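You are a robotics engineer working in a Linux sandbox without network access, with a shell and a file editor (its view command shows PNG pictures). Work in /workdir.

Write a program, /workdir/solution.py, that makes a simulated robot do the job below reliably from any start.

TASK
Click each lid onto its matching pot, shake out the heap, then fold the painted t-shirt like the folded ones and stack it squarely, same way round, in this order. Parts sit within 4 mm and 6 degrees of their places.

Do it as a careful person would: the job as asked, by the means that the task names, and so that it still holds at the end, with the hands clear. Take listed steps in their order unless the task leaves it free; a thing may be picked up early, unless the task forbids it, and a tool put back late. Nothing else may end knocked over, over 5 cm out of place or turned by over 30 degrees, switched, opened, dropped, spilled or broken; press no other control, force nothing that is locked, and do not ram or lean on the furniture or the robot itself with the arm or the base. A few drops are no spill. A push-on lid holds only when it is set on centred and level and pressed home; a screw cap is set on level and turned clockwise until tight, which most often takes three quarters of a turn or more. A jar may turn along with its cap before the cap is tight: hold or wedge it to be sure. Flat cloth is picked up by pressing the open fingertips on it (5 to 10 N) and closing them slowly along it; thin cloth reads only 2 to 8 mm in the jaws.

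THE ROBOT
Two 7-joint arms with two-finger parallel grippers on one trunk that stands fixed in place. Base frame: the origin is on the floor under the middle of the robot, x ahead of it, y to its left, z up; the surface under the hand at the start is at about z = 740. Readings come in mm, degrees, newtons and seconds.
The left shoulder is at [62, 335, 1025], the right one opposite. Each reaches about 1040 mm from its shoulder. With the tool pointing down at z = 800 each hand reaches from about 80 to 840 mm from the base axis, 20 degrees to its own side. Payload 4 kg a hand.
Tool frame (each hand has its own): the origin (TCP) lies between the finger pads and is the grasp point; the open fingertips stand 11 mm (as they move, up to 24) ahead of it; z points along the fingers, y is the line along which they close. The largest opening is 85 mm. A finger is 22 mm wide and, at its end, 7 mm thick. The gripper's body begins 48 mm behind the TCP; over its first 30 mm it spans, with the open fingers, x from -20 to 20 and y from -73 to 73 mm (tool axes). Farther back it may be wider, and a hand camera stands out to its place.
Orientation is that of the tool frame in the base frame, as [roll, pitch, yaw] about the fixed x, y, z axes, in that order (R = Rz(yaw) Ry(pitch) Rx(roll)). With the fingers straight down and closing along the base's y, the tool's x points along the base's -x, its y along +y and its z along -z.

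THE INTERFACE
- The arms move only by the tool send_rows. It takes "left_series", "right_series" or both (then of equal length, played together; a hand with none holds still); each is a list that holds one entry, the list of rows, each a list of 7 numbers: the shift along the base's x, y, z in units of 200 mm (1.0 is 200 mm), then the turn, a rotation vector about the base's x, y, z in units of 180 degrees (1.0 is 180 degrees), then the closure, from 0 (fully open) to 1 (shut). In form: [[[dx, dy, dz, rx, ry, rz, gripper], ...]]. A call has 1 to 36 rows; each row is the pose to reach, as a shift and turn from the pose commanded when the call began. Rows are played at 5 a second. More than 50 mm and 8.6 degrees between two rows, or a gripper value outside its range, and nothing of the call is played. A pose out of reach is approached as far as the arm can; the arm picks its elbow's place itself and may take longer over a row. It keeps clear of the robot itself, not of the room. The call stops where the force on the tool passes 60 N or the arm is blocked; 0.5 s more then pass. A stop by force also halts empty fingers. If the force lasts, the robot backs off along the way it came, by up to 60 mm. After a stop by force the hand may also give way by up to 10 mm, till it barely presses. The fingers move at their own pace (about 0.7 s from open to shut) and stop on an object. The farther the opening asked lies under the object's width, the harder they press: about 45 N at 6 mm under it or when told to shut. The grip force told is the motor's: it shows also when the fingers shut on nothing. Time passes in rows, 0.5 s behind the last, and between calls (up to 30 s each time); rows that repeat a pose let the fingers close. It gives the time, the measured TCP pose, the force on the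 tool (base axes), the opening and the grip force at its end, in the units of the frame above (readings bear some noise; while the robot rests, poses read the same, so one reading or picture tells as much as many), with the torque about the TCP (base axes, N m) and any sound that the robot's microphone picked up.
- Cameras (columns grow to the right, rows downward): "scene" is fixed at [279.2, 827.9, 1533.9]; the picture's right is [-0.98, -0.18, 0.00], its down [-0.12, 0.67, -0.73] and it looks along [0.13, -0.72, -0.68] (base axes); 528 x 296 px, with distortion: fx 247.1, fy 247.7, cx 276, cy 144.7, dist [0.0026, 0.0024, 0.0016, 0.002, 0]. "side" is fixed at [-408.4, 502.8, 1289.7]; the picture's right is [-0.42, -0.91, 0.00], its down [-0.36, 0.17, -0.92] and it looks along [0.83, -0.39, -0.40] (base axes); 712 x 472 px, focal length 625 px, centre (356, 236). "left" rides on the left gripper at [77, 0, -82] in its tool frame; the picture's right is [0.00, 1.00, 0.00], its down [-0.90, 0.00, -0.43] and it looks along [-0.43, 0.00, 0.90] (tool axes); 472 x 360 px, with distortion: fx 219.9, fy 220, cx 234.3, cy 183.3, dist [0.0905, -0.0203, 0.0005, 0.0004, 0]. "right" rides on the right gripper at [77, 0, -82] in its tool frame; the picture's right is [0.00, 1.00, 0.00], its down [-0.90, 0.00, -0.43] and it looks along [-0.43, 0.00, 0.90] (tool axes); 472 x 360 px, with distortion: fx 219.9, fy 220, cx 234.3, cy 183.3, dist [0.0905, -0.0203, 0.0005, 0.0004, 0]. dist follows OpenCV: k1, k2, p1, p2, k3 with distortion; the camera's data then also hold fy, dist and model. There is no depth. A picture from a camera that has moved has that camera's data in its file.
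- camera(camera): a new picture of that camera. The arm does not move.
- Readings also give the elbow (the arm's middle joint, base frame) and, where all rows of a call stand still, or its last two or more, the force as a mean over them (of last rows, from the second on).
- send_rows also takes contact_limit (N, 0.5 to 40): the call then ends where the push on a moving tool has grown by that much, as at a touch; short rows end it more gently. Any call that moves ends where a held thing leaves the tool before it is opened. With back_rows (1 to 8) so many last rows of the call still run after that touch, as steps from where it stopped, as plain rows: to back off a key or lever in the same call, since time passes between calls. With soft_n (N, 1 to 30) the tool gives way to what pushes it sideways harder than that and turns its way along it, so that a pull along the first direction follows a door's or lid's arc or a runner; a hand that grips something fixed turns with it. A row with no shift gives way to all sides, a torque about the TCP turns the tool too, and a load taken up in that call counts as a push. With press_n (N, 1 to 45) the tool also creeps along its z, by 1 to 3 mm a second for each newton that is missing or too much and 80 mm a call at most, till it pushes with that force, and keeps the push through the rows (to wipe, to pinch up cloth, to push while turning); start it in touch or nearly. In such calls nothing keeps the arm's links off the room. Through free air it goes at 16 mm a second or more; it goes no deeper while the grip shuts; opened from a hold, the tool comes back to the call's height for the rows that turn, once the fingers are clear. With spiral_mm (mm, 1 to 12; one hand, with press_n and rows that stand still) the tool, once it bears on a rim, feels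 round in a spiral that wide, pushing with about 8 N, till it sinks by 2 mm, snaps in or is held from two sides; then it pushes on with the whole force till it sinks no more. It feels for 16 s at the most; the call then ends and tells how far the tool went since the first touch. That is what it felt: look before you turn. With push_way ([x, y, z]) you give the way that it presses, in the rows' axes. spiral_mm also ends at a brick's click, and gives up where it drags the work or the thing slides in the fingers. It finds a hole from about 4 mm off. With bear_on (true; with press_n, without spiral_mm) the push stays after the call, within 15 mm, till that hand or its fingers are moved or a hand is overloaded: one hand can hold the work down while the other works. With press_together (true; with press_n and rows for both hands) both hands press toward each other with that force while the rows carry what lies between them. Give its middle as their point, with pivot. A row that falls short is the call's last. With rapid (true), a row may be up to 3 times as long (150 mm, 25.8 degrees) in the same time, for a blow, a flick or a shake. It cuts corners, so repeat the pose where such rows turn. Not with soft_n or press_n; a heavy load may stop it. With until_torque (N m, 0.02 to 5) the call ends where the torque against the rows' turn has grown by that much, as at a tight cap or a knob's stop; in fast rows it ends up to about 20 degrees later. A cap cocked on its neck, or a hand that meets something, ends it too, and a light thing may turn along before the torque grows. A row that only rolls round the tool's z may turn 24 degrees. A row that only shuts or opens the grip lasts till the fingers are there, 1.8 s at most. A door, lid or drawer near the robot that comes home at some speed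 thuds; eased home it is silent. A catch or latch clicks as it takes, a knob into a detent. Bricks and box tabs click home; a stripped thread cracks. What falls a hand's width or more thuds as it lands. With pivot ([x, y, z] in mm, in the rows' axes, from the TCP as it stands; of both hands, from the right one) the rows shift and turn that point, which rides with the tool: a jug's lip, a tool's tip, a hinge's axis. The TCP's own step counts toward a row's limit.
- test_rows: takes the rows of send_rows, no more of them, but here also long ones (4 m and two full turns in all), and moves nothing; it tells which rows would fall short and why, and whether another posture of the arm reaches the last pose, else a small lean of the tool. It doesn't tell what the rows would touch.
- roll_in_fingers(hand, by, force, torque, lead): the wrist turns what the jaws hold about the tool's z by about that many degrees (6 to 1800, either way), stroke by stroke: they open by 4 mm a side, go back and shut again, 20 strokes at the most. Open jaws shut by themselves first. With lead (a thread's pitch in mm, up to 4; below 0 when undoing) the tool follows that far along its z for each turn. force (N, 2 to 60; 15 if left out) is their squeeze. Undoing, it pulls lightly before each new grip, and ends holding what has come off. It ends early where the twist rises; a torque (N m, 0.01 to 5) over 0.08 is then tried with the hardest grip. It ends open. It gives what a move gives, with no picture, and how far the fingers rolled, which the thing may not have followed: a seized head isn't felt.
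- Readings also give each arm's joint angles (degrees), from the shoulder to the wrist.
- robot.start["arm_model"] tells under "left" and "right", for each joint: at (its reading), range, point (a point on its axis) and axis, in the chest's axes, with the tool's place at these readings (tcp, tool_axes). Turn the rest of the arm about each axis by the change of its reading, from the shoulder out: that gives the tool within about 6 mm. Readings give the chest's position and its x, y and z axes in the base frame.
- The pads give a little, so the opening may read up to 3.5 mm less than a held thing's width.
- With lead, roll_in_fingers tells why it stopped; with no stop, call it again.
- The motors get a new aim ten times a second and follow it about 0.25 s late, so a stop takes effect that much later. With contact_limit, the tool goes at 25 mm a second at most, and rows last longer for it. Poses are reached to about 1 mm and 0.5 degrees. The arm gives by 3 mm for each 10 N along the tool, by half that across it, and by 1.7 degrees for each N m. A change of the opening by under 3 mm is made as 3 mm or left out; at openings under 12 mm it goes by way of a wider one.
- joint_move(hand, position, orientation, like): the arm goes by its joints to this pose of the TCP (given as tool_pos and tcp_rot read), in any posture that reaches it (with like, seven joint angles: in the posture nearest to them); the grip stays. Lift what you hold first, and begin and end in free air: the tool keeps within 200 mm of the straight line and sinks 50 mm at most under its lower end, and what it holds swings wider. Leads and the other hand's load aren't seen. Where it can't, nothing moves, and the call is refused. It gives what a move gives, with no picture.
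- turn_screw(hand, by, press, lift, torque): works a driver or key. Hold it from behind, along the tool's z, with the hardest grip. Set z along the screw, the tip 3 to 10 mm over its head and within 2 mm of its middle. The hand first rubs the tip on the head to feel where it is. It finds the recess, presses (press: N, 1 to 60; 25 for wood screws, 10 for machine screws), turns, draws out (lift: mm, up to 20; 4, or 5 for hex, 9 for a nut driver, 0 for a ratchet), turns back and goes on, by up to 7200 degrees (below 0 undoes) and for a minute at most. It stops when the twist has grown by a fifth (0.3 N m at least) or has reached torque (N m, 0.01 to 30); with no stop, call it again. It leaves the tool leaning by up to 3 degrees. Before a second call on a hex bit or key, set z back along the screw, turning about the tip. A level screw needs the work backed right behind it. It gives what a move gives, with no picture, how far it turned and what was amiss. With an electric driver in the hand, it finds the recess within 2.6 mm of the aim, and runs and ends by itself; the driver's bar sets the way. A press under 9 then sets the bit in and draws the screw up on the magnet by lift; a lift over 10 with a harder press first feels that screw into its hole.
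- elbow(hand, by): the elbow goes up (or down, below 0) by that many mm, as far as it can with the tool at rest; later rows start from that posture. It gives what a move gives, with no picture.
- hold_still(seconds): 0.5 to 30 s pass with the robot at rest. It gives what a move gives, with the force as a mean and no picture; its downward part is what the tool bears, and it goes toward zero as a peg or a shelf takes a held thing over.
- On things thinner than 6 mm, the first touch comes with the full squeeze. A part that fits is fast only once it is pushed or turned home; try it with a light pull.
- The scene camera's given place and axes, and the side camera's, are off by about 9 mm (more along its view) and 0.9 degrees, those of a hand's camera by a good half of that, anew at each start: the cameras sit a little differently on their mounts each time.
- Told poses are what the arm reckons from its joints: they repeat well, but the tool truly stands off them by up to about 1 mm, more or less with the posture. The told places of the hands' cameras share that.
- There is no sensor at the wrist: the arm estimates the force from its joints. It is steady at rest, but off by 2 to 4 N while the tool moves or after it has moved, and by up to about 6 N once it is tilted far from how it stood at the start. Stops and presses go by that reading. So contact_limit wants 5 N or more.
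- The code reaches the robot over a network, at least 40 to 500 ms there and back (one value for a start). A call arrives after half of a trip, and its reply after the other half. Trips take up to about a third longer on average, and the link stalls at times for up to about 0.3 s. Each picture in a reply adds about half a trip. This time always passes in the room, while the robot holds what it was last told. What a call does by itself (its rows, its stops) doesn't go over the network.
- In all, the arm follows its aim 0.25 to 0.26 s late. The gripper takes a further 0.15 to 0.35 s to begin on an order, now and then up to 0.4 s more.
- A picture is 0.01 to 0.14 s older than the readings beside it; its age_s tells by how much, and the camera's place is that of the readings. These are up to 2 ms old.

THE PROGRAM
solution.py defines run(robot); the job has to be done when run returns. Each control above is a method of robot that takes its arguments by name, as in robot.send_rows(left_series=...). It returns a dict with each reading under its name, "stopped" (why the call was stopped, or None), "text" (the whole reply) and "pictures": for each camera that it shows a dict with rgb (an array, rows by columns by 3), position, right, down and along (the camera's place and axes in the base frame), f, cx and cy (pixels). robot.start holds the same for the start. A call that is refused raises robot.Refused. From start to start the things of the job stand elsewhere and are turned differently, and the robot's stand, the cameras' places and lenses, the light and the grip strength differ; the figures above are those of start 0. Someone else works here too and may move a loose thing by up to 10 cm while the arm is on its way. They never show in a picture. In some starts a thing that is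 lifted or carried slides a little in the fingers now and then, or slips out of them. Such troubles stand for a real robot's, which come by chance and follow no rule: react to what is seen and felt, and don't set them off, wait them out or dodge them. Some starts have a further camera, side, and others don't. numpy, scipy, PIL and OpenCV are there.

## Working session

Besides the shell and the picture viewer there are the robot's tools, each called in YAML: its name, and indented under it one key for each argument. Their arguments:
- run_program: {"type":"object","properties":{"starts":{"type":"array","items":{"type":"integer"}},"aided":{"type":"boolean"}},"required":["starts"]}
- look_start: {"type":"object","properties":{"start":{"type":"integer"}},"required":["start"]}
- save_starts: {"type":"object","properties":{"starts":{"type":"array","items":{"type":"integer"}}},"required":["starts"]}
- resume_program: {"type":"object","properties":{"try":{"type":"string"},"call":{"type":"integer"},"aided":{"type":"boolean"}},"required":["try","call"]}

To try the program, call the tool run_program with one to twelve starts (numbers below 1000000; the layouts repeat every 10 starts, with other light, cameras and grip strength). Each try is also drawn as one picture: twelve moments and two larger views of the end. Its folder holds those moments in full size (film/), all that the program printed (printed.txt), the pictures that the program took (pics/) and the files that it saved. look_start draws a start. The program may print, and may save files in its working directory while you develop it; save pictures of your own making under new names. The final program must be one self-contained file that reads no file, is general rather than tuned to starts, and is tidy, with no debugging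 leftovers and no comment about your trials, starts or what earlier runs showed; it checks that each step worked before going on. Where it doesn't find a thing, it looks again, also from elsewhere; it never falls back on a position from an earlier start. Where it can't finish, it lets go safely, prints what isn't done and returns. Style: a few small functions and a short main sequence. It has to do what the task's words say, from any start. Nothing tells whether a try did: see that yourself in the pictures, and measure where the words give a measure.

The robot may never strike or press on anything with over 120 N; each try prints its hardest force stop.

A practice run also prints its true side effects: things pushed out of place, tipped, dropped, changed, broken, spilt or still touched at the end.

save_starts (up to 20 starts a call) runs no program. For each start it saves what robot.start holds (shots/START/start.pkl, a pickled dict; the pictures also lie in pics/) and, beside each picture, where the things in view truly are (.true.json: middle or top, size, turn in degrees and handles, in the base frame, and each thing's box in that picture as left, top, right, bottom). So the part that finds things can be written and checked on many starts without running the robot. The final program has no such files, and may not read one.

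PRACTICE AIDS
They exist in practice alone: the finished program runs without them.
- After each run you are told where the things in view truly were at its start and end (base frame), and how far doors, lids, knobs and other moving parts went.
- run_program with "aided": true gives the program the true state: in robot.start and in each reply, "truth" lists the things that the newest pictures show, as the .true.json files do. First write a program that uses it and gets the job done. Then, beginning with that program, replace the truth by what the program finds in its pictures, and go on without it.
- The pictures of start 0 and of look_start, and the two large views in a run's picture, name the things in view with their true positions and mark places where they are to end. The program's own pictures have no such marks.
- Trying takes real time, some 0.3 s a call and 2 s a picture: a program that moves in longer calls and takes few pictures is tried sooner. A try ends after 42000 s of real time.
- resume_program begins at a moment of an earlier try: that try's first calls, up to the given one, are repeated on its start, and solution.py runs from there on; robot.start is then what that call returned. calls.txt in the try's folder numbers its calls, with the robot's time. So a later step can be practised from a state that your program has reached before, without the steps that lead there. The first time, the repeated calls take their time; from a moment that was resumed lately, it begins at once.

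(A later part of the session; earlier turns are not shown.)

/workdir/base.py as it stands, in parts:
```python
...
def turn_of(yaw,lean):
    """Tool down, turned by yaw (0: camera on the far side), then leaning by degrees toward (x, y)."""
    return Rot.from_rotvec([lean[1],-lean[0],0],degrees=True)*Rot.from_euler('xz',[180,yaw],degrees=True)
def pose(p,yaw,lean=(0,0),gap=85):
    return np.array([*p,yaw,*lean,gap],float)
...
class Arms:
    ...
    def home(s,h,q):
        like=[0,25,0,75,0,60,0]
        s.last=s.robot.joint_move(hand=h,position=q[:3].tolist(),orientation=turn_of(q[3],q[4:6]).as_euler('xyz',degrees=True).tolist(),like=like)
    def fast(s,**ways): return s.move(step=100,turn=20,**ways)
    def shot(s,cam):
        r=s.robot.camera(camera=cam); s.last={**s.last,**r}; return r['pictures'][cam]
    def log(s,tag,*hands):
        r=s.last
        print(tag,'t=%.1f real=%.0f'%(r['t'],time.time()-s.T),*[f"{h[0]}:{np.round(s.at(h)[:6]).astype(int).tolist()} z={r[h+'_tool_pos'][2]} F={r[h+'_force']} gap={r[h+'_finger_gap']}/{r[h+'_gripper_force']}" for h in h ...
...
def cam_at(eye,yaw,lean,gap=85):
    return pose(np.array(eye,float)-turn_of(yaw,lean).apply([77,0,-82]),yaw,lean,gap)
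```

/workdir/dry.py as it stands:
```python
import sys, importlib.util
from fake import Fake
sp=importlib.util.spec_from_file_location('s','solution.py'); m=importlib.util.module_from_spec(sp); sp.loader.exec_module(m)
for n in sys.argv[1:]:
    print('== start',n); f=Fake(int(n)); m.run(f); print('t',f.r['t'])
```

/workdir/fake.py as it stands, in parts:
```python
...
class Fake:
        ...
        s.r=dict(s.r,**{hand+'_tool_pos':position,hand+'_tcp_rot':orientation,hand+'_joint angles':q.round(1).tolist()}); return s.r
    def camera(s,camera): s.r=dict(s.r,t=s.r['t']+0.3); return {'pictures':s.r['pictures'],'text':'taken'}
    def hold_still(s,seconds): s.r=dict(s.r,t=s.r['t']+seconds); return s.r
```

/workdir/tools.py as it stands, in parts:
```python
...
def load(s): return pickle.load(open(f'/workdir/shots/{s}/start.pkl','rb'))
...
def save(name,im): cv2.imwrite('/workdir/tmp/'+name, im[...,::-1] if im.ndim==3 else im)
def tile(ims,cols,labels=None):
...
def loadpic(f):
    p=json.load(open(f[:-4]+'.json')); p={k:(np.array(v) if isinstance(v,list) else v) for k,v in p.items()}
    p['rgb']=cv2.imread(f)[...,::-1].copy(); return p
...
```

View /workdir/tmp/a.png

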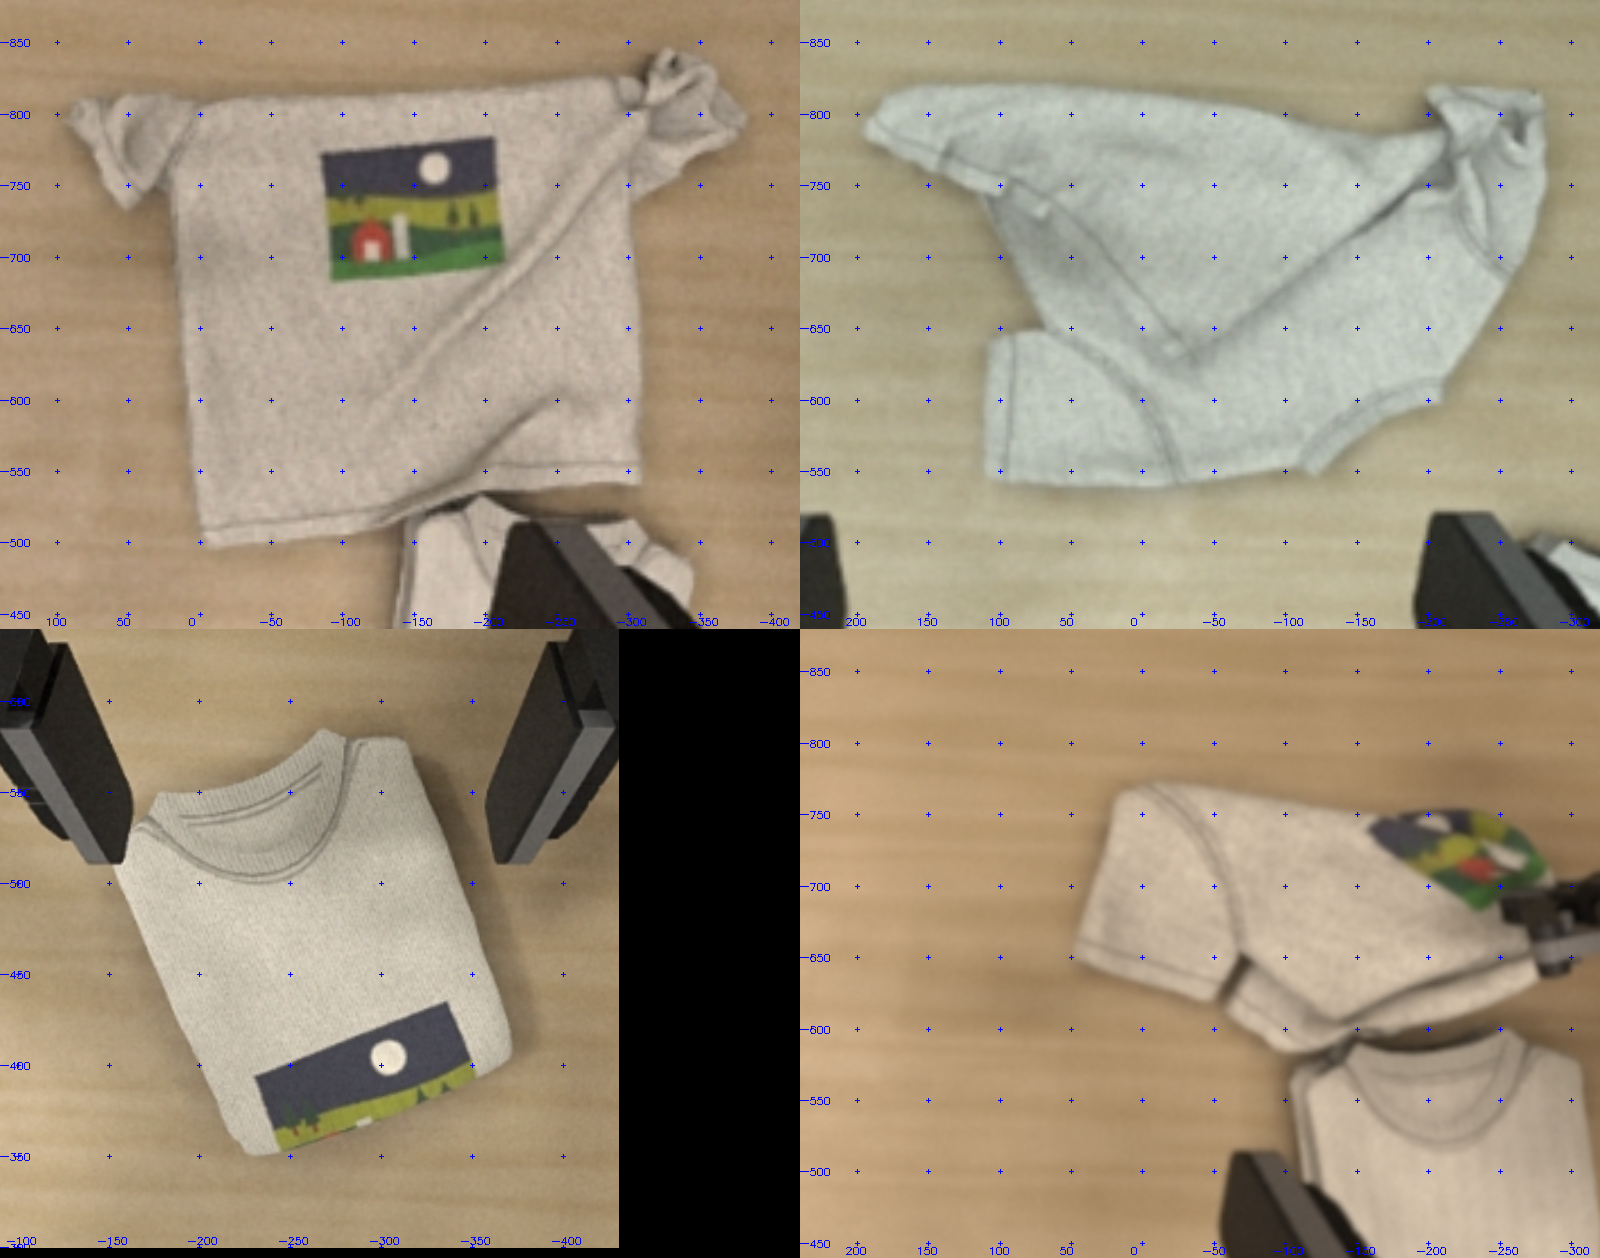

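```bash
cd /workdir; cat > t1.py <<'E'
from tools import *
fs=['runs/006_start2/pics/040_left.png','runs/006_start9/pics/040_left.png','runs/006_start9/pics/019_left.png','runs/003_start0/pics/010_right.png','runs/004_start0/pics/002_right.png','runs/006_start2/pics/006_right.png']
out=[]
for f in fs:
    p=loadpic(f); im=cv2.GaussianBlur(p['rgb'].astype(np.float32),(0,0),0.8)+4
    L=np.log(im); a=L[...,0]-L[...,2]; b=L[...,1]-(L[...,0]+L[...,2])/2
    h,e=np.histogram(a[im.sum(2)>200],bins=np.arange(-0.1,0.9,0.05)); print(f[-30:],np.round(100*h/h.sum()).astype(int))
    out+= [p['rgb'],cv2.applyColorMap(np.clip((a+0.1)*280,0,255).astype(np.uint8),cv2.COLORMAP_TURBO)[...,::-1]]
save('a.png',tile(out,4))
E
python3 t1.py
```

```text
s/006_start2/pics/040_left.png [ 0  0  0  0  2 12  1  1  8 41 29  5  0  0  0  0  0  0  0]
s/006_start9/pics/040_left.png [ 0  1 12  1  1  5 41 33  5  0  0  0  0  0  0  0  0  0  0]
s/006_start9/pics/019_left.png [ 0  1 10  1  1  5 47 30  4  0  0  0  0  0  0  0  0  0  0]
/003_start0/pics/010_right.png [ 0  0  0  1 17 15  3  3 16 27 14  1  2  0  0  0  0  0  0]
/004_start0/pics/002_right.png [ 0  0  0  0 12 35 10  2  3 26 12  0  0  0  0  0  0  0  0]
/006_start2/pics/006_right.png [ 0  0  5 20 11  7  8 31 16  2  0  0  0  0  0  0  0  0  0]
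```

View /workdir/tmp/a.png

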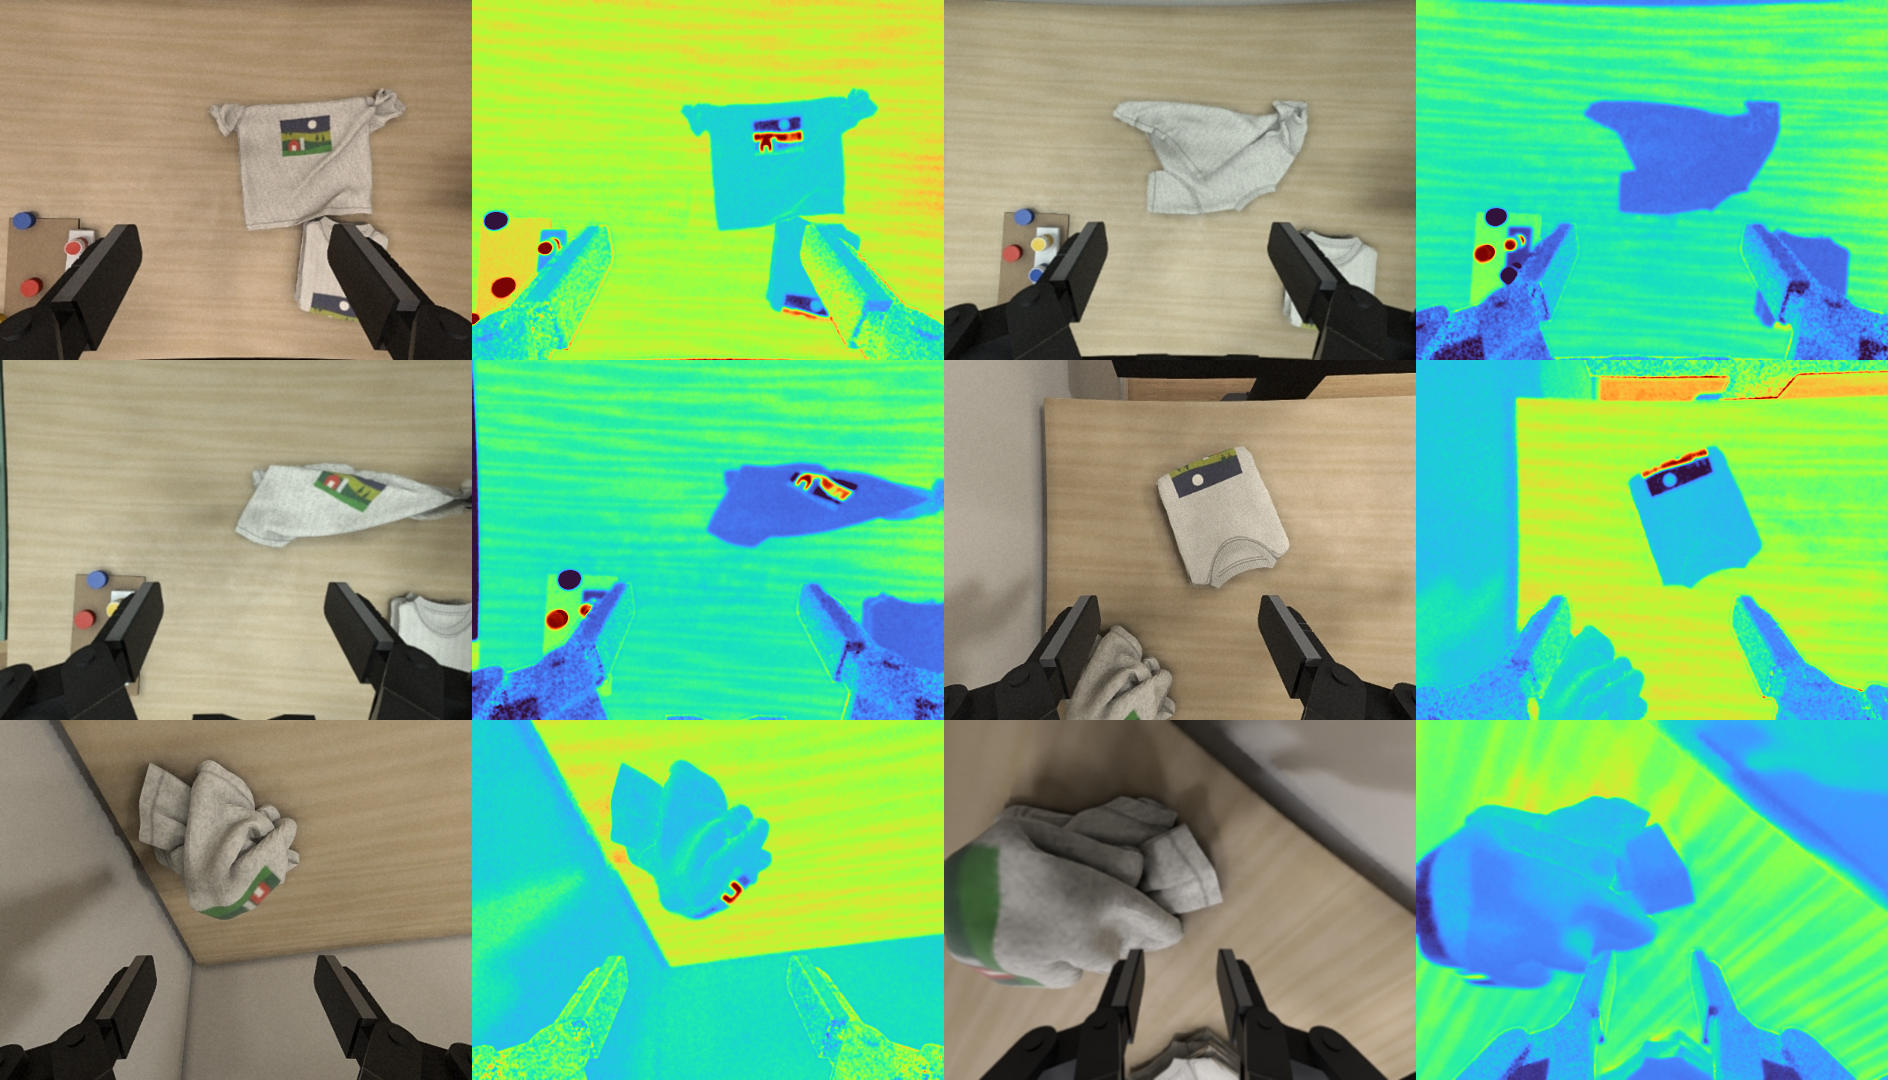

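```bash
cd /workdir; cat > e2.py <<'E'
def view(target,dist,yaw,lean):
    R=turn_of(yaw,lean); return cam_at(np.array(target,float)-dist*R.apply([-0.18,0,0.983]),yaw,lean)
def run(robot):
    A=Arms(robot)
    A.home('left',view([470,450,750],450,0,(10,0))); A.home('right',pose([560,-300,1100],0,(20,0)))
    D=[]
    def snap(h):
        p=A.shot(h); D.append((h,p,A.last[h+'_tool_pos'],A.last[h+'_tcp_rot'],A.last.get('truth')))
    snap('left')
    T=[t for t in A.last['truth'] if 'lid' in t['name'] or t['name']=='fabric paint set']
    P=np.array([t['centre'] for t in T]); c=(P.min(0)+P.max(0))/2; s=[t for t in T if 'set' in t['name']][0]['centre']
    for yaw,lean in ((-90,(0,-35)),(0,(-15,0)),(90,(0,35)),(90,(30,0)),(-60,(30,0))):
        A.fast(left=[view(c,300,yaw,lean)]*2); snap('left')
    A.fast(left=pose([350,600,1150],0,(10,10)))
    for yaw,lean in ((0,(10,35)),(90,(0,40))):
        A.fast(right=[view(c,400,yaw,lean)]*2); snap('right')
    pickle.dump(D,open('survey.pkl','wb'))
E
cat base.py e2.py > solution.py; sed -i "s/return {'pictures':s.r\['pictures'\],'text':'taken'}/return {'pictures':s.r['pictures'],'text':'taken','truth':s.start['truth']}/" fake.py; python3 dry.py 0 1 2 3 4 5 6 7 8 9 | grep -E '!!|=='; rm -f survey.pkl
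```

```text
== start 0
!! REACH 4 left (1, 0, [333.0, 436.0, 942.0], [122.0, 8.0, 174.0, 145.0, -48.0, 33.0, 1.0])
== start 1
!! REACH 4 left (4, 0, [344.0, 410.0, 942.0], [133.0, 9.0, 175.0, 145.0, -46.0, 29.0, -10.0])
!! REACH 5 left (3, 0, [343.0, 416.0, 942.0], [131.0, 8.0, 175.0, 145.0, -47.0, 29.0, 11.0])
== start 2
!! REACH 4 left (6, 0, [306.0, 447.0, 942.0], [113.0, 10.0, 175.0, 145.0, -46.0, 39.0, 7.0])
!! REACH 5 left (4, 0, [304.0, 452.0, 942.0], [111.0, 9.0, 175.0, 145.0, -46.0, 39.0, 28.0])
== start 3
!! REACH 4 left (17, 2, [310.0, 392.0, 943.0], [106.0, -71.0, 29.0, 145.0, 56.0, 99.0, -175.0])
!! REACH 5 left (15, 2, [309.0, 397.0, 943.0], [121.0, -78.0, 18.0, 145.0, 48.0, 117.0, -170.0])
== start 4
!! REACH 4 left (15, 2, [327.0, 382.0, 943.0], [107.0, -68.0, 35.0, 145.0, 61.0, 95.0, -175.0])
!! REACH 5 left (12, 2, [323.0, 399.0, 941.0], [122.0, -79.0, 21.0, 145.0, 53.0, 117.0, -130.0])
== start 5
!! REACH 4 left (11, 0, [346.0, 368.0, 943.0], [148.0, 12.0, 175.0, 145.0, -36.0, 24.0, -33.0])
!! REACH 5 left (11, 0, [337.0, 405.0, 938.0], [134.0, 9.0, 175.0, 145.0, -44.0, 29.0, 119.0])
== start 6
!! REACH 4 left (8, 0, [333.0, 411.0, 943.0], [130.0, 10.0, 175.0, 145.0, -44.0, 31.0, -10.0])
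!! REACH 5 left (7, 0, [332.0, 416.0, 942.0], [128.0, 10.0, 175.0, 145.0, -45.0, 32.0, 12.0])
== start 7
!! REACH 4 left (23, 2, [299.0, 354.0, 944.0], [-106.0, -39.0, -38.0, 145.0, -54.0, 69.0, 5.0])
!! REACH 5 left (23, 2, [292.0, 381.0, 940.0], [-122.0, -38.0, -41.0, 145.0, -54.0, 74.0, 113.0])
== start 8
!! REACH 1 left (1, 0, [502.0, 715.0, 920.0], [-55.0, 72.0, -29.0, 17.0, 2.0, 117.0, 130.0])
== start 9
!! REACH 4 left (23, 3, [300.0, 380.0, 943.0], [104.0, -66.0, 30.0, 145.0, 55.0, 94.0, -175.0])
!! REACH 5 left (19, 3, [296.0, 397.0, 941.0], [121.0, -77.0, 15.0, 145.0, 44.0, 117.0, -135.0])
```

```bash
cd /workdir; sed -i 's/((-90,(0,-35)),(0,(-15,0)),(90,(0,35)),(90,(30,0)),(-60,(30,0)))/((-80,(-10,-25)),(0,(-20,0)),(80,(-10,25)),(130,(-10,0)))/; s/450,0,(10,0)/450,0,(0,0)/' e2.py; cat base.py e2.py > solution.py; python3 dry.py 0 1 2 3 4 5 6 7 8 9 | grep -E '!!|=='; rm -f survey.pkl
```

```text
== start 0
== start 1
== start 2
== start 3
== start 4
== start 5
== start 6
== start 7
== start 8
!! REACH 1 left (6, 1, [533.0, 684.0, 939.0], [-45.0, 68.0, -16.0, 18.0, 1.0, 117.0, 116.0])
== start 9
```

run_program:
  starts: [0,1,2,3,4,5,6,7,8,9]
  aided: true

```text
start 0: the program ran to its end; ended at 37 s after 16 calls; force stops 0; side effects: none; picture: runs/007_start0/film.png
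truly, at the start (base frame, mm): fabric paint set middle [512.0, 388.0, 765.0], turned 33.0 degrees; red pot lid middle [371.0, 515.0, 752.0], turned -156.0 degrees; blue pot lid middle [571.0, 530.0, 751.0], turned 100.0 degrees; yellow pot lid middle [307.0, 474.0, 750.0], turned 94.0 degrees; painted t-shirt middle [763.0, -448.0, 772.0], its own corners (two of the hem, then the upper outer ends) [[749.0, -369.0, 741.0], [766.0, -440.0, 741.0], [670.0, -508.0, 741.0], [833.0, -384.0, 741.0]], the middle of its top edge [750.0, -533.0, 745.0], 21% lying open; paint set board middle [447.0, 464.0, 743.0], turned -90.0 degrees; folded t-shirt middle [467.0, -260.0, 771.0], turned -69.0 degrees; folded t-shirt middle [473.0, -257.0, 750.0], turned -70.0 degrees
truly, at the end (base frame, mm): fabric paint set middle [512.0, 388.0, 765.0], turned 33.0 degrees; red pot lid middle [371.0, 515.0, 752.0], turned -156.0 degrees; blue pot lid middle [571.0, 530.0, 751.0], turned 100.0 degrees; yellow pot lid middle [307.0, 474.0, 750.0], turned 94.0 degrees; painted t-shirt middle [763.0, -448.0, 772.0], its own corners (two of the hem, then the upper outer ends) [[749.0, -369.0, 741.0], [766.0, -440.0, 741.0], [670.0, -508.0, 741.0], [833.0, -384.0, 741.0]], the middle of its top edge [750.0, -533.0, 745.0], 21% lying open; paint set board middle [447.0, 464.0, 743.0], turned -90.0 degrees

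start 1: the program ran to its end; ended at 34 s after 16 calls; force stops 0; side effects: none; picture: runs/007_start1/film.png
truly, at the start (base frame, mm): fabric paint set middle [405.0, 348.0, 766.0], turned -75.0 degrees; red pot lid middle [428.0, 469.0, 752.0], turned -96.0 degrees; blue pot lid middle [532.0, 447.0, 752.0], turned -60.0 degrees; yellow pot lid middle [369.0, 519.0, 750.0], turned -30.0 degrees; painted t-shirt middle [785.0, -483.0, 772.0], its own corners (two of the hem, then the upper outer ends) [[814.0, -409.0, 741.0], [791.0, -478.0, 741.0], [675.0, -486.0, 741.0], [878.0, -465.0, 741.0]], the middle of its top edge [729.0, -549.0, 745.0], 20% lying open; paint set board middle [424.0, 427.0, 743.0], turned -96.0 degrees
truly, at the end (base frame, mm): fabric paint set middle [405.0, 348.0, 766.0], turned -75.0 degrees; red pot lid middle [428.0, 469.0, 752.0], turned -96.0 degrees; blue pot lid middle [532.0, 447.0, 752.0], turned -60.0 degrees; yellow pot lid middle [369.0, 519.0, 750.0], turned -30.0 degrees; painted t-shirt middle [785.0, -483.0, 772.0], its own corners (two of the hem, then the upper outer ends) [[814.0, -409.0, 741.0], [791.0, -478.0, 741.0], [675.0, -486.0, 741.0], [878.0, -465.0, 741.0]], the middle of its top edge [729.0, -549.0, 745.0], 20% lying open; paint set board middle [424.0, 427.0, 743.0], turned -96.0 degrees

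start 2: the program ran to its end; ended at 32 s after 16 calls; force stops 0; side effects: none; picture: runs/007_start2/film.png
truly, at the start (base frame, mm): fabric paint set middle [403.0, 384.0, 765.0], turned 85.0 degrees; red pot lid middle [376.0, 485.0, 752.0], turned -81.0 degrees; blue pot lid middle [527.0, 504.0, 752.0], turned -13.0 degrees; yellow pot lid middle [297.0, 556.0, 751.0], turned -143.0 degrees; painted t-shirt middle [709.0, -428.0, 772.0], its own corners (two of the hem, then the upper outer ends) [[694.0, -350.0, 741.0], [711.0, -421.0, 741.0], [617.0, -490.0, 741.0], [778.0, -363.0, 741.0]], the middle of its top edge [697.0, -514.0, 745.0], 21% lying open; folded t-shirt middle [418.0, -217.0, 771.0], turned -100.0 degrees; paint set board middle [400.0, 472.0, 743.0], turned -92.0 degrees; folded t-shirt middle [424.0, -224.0, 750.0], turned -101.0 degrees
truly, at the end (base frame, mm): fabric paint set middle [403.0, 384.0, 765.0], turned 85.0 degrees; red pot lid middle [376.0, 485.0, 752.0], turned -81.0 degrees; blue pot lid middle [527.0, 504.0, 752.0], turned -13.0 degrees; yellow pot lid middle [297.0, 556.0, 751.0], turned -143.0 degrees; painted t-shirt middle [709.0, -428.0, 772.0], its own corners (two of the hem, then the upper outer ends) [[694.0, -350.0, 741.0], [711.0, -421.0, 741.0], [617.0, -490.0, 741.0], [778.0, -363.0, 741.0]], the middle of its top edge [697.0, -514.0, 745.0], 21% lying open; paint set board middle [400.0, 472.0, 743.0], turned -92.0 degrees

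start 3: the program ran to its end; ended at 37 s after 16 calls; force stops 0; side effects: none; picture: runs/007_start3/film.png
truly, at the start (base frame, mm): fabric paint set middle [382.0, 341.0, 766.0], turned 108.0 degrees; red pot lid middle [438.0, 432.0, 752.0], turned -177.0 degrees; blue pot lid middle [509.0, 488.0, 752.0], turned -63.0 degrees; yellow pot lid middle [324.0, 489.0, 752.0], turned 38.0 degrees; painted t-shirt middle [796.0, -523.0, 772.0], its own corners (two of the hem, then the upper outer ends) [[796.0, -444.0, 741.0], [800.0, -517.0, 741.0], [695.0, -567.0, 741.0], [876.0, -473.0, 741.0]], the middle of its top edge [769.0, -606.0, 745.0], 21% lying open; paint set board middle [430.0, 428.0, 743.0], turned -83.0 degrees; folded t-shirt middle [464.0, -335.0, 771.0], turned -96.0 degrees; folded t-shirt middle [471.0, -340.0, 750.0], turned -97.0 degrees
truly, at the end (base frame, mm): fabric paint set middle [382.0, 341.0, 766.0], turned 108.0 degrees; red pot lid middle [438.0, 432.0, 752.0], turned -177.0 degrees; blue pot lid middle [509.0, 488.0, 752.0], turned -63.0 degrees; yellow pot lid middle [324.0, 489.0, 752.0], turned 38.0 degrees; painted t-shirt middle [796.0, -523.0, 772.0], its own corners (two of the hem, then the upper outer ends) [[796.0, -444.0, 741.0], [800.0, -517.0, 741.0], [695.0, -567.0, 741.0], [876.0, -473.0, 741.0]], the middle of its top edge [769.0, -606.0, 745.0], 21% lying open; paint set board middle [430.0, 428.0, 743.0], turned -83.0 degrees

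start 4: the program ran to its end; ended at 39 s after 16 calls; force stops 0; side effects: none; picture: runs/007_start4/film.png
truly, at the start (base frame, mm): fabric paint set middle [431.0, 342.0, 766.0], turned 69.0 degrees; red pot lid middle [415.0, 469.0, 752.0], turned -22.0 degrees; blue pot lid middle [555.0, 448.0, 751.0], turned -12.0 degrees; yellow pot lid middle [311.0, 443.0, 752.0], turned -111.0 degrees; painted t-shirt middle [788.0, -467.0, 772.0], its own corners (two of the hem, then the upper outer ends) [[784.0, -388.0, 741.0], [792.0, -460.0, 741.0], [690.0, -516.0, 741.0], [865.0, -412.0, 741.0]], the middle of its top edge [766.0, -551.0, 745.0], 21% lying open; paint set board middle [420.0, 408.0, 743.0], turned -88.0 degrees; folded t-shirt middle [421.0, -374.0, 771.0], turned -100.0 degrees; folded t-shirt middle [427.0, -381.0, 750.0], turned -102.0 degrees
truly, at the end (base frame, mm): fabric paint set middle [431.0, 342.0, 766.0], turned 69.0 degrees; red pot lid middle [415.0, 469.0, 752.0], turned -22.0 degrees; blue pot lid middle [555.0, 448.0, 751.0], turned -12.0 degrees; yellow pot lid middle [311.0, 443.0, 752.0], turned -111.0 degrees; painted t-shirt middle [788.0, -467.0, 772.0], its own corners (two of the hem, then the upper outer ends) [[784.0, -388.0, 741.0], [792.0, -460.0, 741.0], [690.0, -516.0, 741.0], [865.0, -412.0, 741.0]], the middle of its top edge [766.0, -551.0, 745.0], 21% lying open; paint set board middle [420.0, 408.0, 743.0], turned -88.0 degrees

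start 5: the program ran to its end; ended at 35 s after 16 calls; force stops 0; side effects: none; picture: runs/007_start5/film.png
truly, at the start (base frame, mm): fabric paint set middle [576.0, 406.0, 765.0], turned 3.0 degrees; red pot lid middle [421.0, 425.0, 752.0], turned -23.0 degrees; blue pot lid middle [403.0, 356.0, 752.0], turned -156.0 degrees; yellow pot lid middle [329.0, 413.0, 752.0], turned -136.0 degrees; painted t-shirt middle [742.0, -481.0, 772.0], its own corners (two of the hem, then the upper outer ends) [[706.0, -410.0, 741.0], [742.0, -473.0, 741.0], [671.0, -566.0, 741.0], [791.0, -400.0, 741.0]], the middle of its top edge [754.0, -567.0, 745.0], 21% lying open; paint set board middle [436.0, 419.0, 743.0], turned -89.0 degrees; folded t-shirt middle [476.0, -361.0, 771.0], turned -96.0 degrees
truly, at the end (base frame, mm): fabric paint set middle [576.0, 406.0, 765.0], turned 3.0 degrees; red pot lid middle [421.0, 425.0, 752.0], turned -23.0 degrees; blue pot lid middle [403.0, 356.0, 752.0], turned -156.0 degrees; yellow pot lid middle [329.0, 413.0, 752.0], turned -136.0 degrees; painted t-shirt middle [742.0, -481.0, 772.0], its own corners (two of the hem, then the upper outer ends) [[706.0, -410.0, 741.0], [742.0, -473.0, 741.0], [671.0, -566.0, 741.0], [791.0, -400.0, 741.0]], the middle of its top edge [754.0, -567.0, 745.0], 21% lying open; paint set board middle [436.0, 419.0, 743.0], turned -89.0 degrees

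start 6: the program ran to its end; ended at 32 s after 16 calls; force stops 0; side effects: none; picture: runs/007_start6/film.png
truly, at the start (base frame, mm): fabric paint set middle [419.0, 365.0, 767.0], turned -78.0 degrees; red pot lid middle [316.0, 443.0, 752.0], turned -77.0 degrees; blue pot lid middle [563.0, 496.0, 752.0], turned 39.0 degrees; yellow pot lid middle [374.0, 503.0, 750.0], turned 90.0 degrees; painted t-shirt middle [739.0, -455.0, 772.0], its own corners (two of the hem, then the upper outer ends) [[766.0, -381.0, 741.0], [745.0, -451.0, 741.0], [629.0, -463.0, 741.0], [832.0, -434.0, 741.0]], the middle of its top edge [686.0, -524.0, 745.0], 21% lying open; paint set board middle [446.0, 430.0, 743.0], turned -79.0 degrees; gift tray middle [665.0, 795.0, 772.0], turned -90.0 degrees; folded t-shirt middle [466.0, -316.0, 771.0], turned -98.0 degrees
truly, at the end (base frame, mm): fabric paint set middle [419.0, 365.0, 767.0], turned -78.0 degrees; red pot lid middle [316.0, 443.0, 752.0], turned -77.0 degrees; blue pot lid middle [563.0, 496.0, 752.0], turned 39.0 degrees; yellow pot lid middle [374.0, 503.0, 750.0], turned 90.0 degrees; painted t-shirt middle [739.0, -455.0, 772.0], its own corners (two of the hem, then the upper outer ends) [[766.0, -381.0, 741.0], [745.0, -451.0, 741.0], [629.0, -463.0, 741.0], [832.0, -434.0, 741.0]], the middle of its top edge [686.0, -524.0, 745.0], 21% lying open; paint set board middle [446.0, 430.0, 743.0], turned -79.0 degrees

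start 7: the program ran to its end; ended at 33 s after 16 calls; force stops 0; side effects: none; picture: runs/007_start7/film.png
truly, at the start (base frame, mm): fabric paint set middle [370.0, 303.0, 767.0], turned -80.0 degrees; red pot lid middle [394.0, 451.0, 752.0], turned -75.0 degrees; blue pot lid middle [486.0, 403.0, 752.0], turned 7.0 degrees; yellow pot lid middle [324.0, 451.0, 752.0], turned 46.0 degrees; painted t-shirt middle [704.0, -542.0, 772.0], its own corners (two of the hem, then the upper outer ends) [[674.0, -468.0, 741.0], [705.0, -534.0, 741.0], [627.0, -620.0, 741.0], [759.0, -465.0, 741.0]], the middle of its top edge [710.0, -628.0, 745.0], 20% lying open; paint set board middle [385.0, 374.0, 743.0], turned -95.0 degrees; folded t-shirt middle [382.0, -369.0, 771.0], turned -62.0 degrees; folded t-shirt middle [387.0, -370.0, 750.0], turned -63.0 degrees
truly, at the end (base frame, mm): fabric paint set middle [370.0, 303.0, 767.0], turned -80.0 degrees; red pot lid middle [394.0, 451.0, 752.0], turned -75.0 degrees; blue pot lid middle [486.0, 403.0, 752.0], turned 7.0 degrees; yellow pot lid middle [324.0, 451.0, 752.0], turned 46.0 degrees; painted t-shirt middle [704.0, -542.0, 772.0], its own corners (two of the hem, then the upper outer ends) [[674.0, -468.0, 741.0], [705.0, -534.0, 741.0], [627.0, -620.0, 741.0], [759.0, -465.0, 741.0]], the middle of its top edge [710.0, -628.0, 745.0], 20% lying open; paint set board middle [385.0, 374.0, 743.0], turned -95.0 degrees

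start 8: the program ran to its end; ended at 37 s after 16 calls; force stops 0; side effects: none; picture: runs/007_start8/film.png
truly, at the start (base frame, mm): fabric paint set middle [612.0, 497.0, 766.0], turned -106.0 degrees; red pot lid middle [494.0, 651.0, 752.0], turned 8.0 degrees; blue pot lid middle [421.0, 517.0, 752.0], turned -52.0 degrees; yellow pot lid middle [391.0, 604.0, 751.0], turned 60.0 degrees; painted t-shirt middle [781.0, -290.0, 772.0], its own corners (two of the hem, then the upper outer ends) [[790.0, -211.0, 741.0], [786.0, -284.0, 741.0], [675.0, -322.0, 741.0], [866.0, -250.0, 741.0]], the middle of its top edge [744.0, -369.0, 745.0], 20% lying open; paint set board middle [526.0, 573.0, 743.0], turned -90.0 degrees; folded t-shirt middle [495.0, -204.0, 771.0], turned -84.0 degrees; folded t-shirt middle [504.0, -198.0, 750.0], turned -85.0 degrees
truly, at the end (base frame, mm): fabric paint set middle [612.0, 497.0, 766.0], turned -106.0 degrees; red pot lid middle [494.0, 651.0, 752.0], turned 8.0 degrees; blue pot lid middle [421.0, 517.0, 752.0], turned -52.0 degrees; yellow pot lid middle [391.0, 604.0, 751.0], turned 60.0 degrees; painted t-shirt middle [781.0, -290.0, 772.0], its own corners (two of the hem, then the upper outer ends) [[790.0, -211.0, 741.0], [786.0, -284.0, 741.0], [675.0, -322.0, 741.0], [866.0, -250.0, 741.0]], the middle of its top edge [744.0, -369.0, 745.0], 20% lying open; paint set board middle [526.0, 573.0, 743.0], turned -90.0 degrees

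start 9: the program ran to its end; ended at 36 s after 16 calls; force stops 0; side effects: none; picture: runs/007_start9/film.png
truly, at the start (base frame, mm): fabric paint set middle [409.0, 353.0, 767.0], turned -92.0 degrees; red pot lid middle [448.0, 431.0, 752.0], turned -9.0 degrees; blue pot lid middle [534.0, 406.0, 752.0], turned 179.0 degrees; yellow pot lid middle [279.0, 454.0, 751.0], turned 107.0 degrees; painted t-shirt middle [688.0, -504.0, 772.0], its own corners (two of the hem, then the upper outer ends) [[655.0, -432.0, 741.0], [689.0, -497.0, 741.0], [614.0, -586.0, 741.0], [740.0, -425.0, 741.0]], the middle of its top edge [697.0, -590.0, 745.0], 21% lying open; paint set board middle [411.0, 388.0, 743.0], turned -92.0 degrees; folded t-shirt middle [390.0, -312.0, 771.0], turned -97.0 degrees; folded t-shirt middle [396.0, -318.0, 750.0], turned -98.0 degrees
truly, at the end (base frame, mm): fabric paint set middle [409.0, 353.0, 767.0], turned -92.0 degrees; red pot lid middle [448.0, 431.0, 752.0], turned -9.0 degrees; blue pot lid middle [534.0, 406.0, 752.0], turned 179.0 degrees; yellow pot lid middle [279.0, 454.0, 751.0], turned 107.0 degrees; painted t-shirt middle [688.0, -504.0, 772.0], its own corners (two of the hem, then the upper outer ends) [[655.0, -432.0, 741.0], [689.0, -497.0, 741.0], [614.0, -586.0, 741.0], [740.0, -425.0, 741.0]], the middle of its top edge [697.0, -590.0, 745.0], 21% lying open; paint set board middle [411.0, 388.0, 743.0], turned -92.0 degrees
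```

```bash
cd /workdir; ls runs/007_start0; python3 - <<'E'
from tools import *
ims=[]
for s in (2,7,8):
    D=pickle.load(open(f'runs/007_start{s}/survey.pkl','rb'))
    ims+=[d[1]['rgb'] for d in D]+[np.zeros((2,2,3),np.uint8)]
save('a.png',tile(ims[:16],4))
E
```

```text
calls.txt
film
film.png
pics
printed.txt
solution.py
survey.pkl
```

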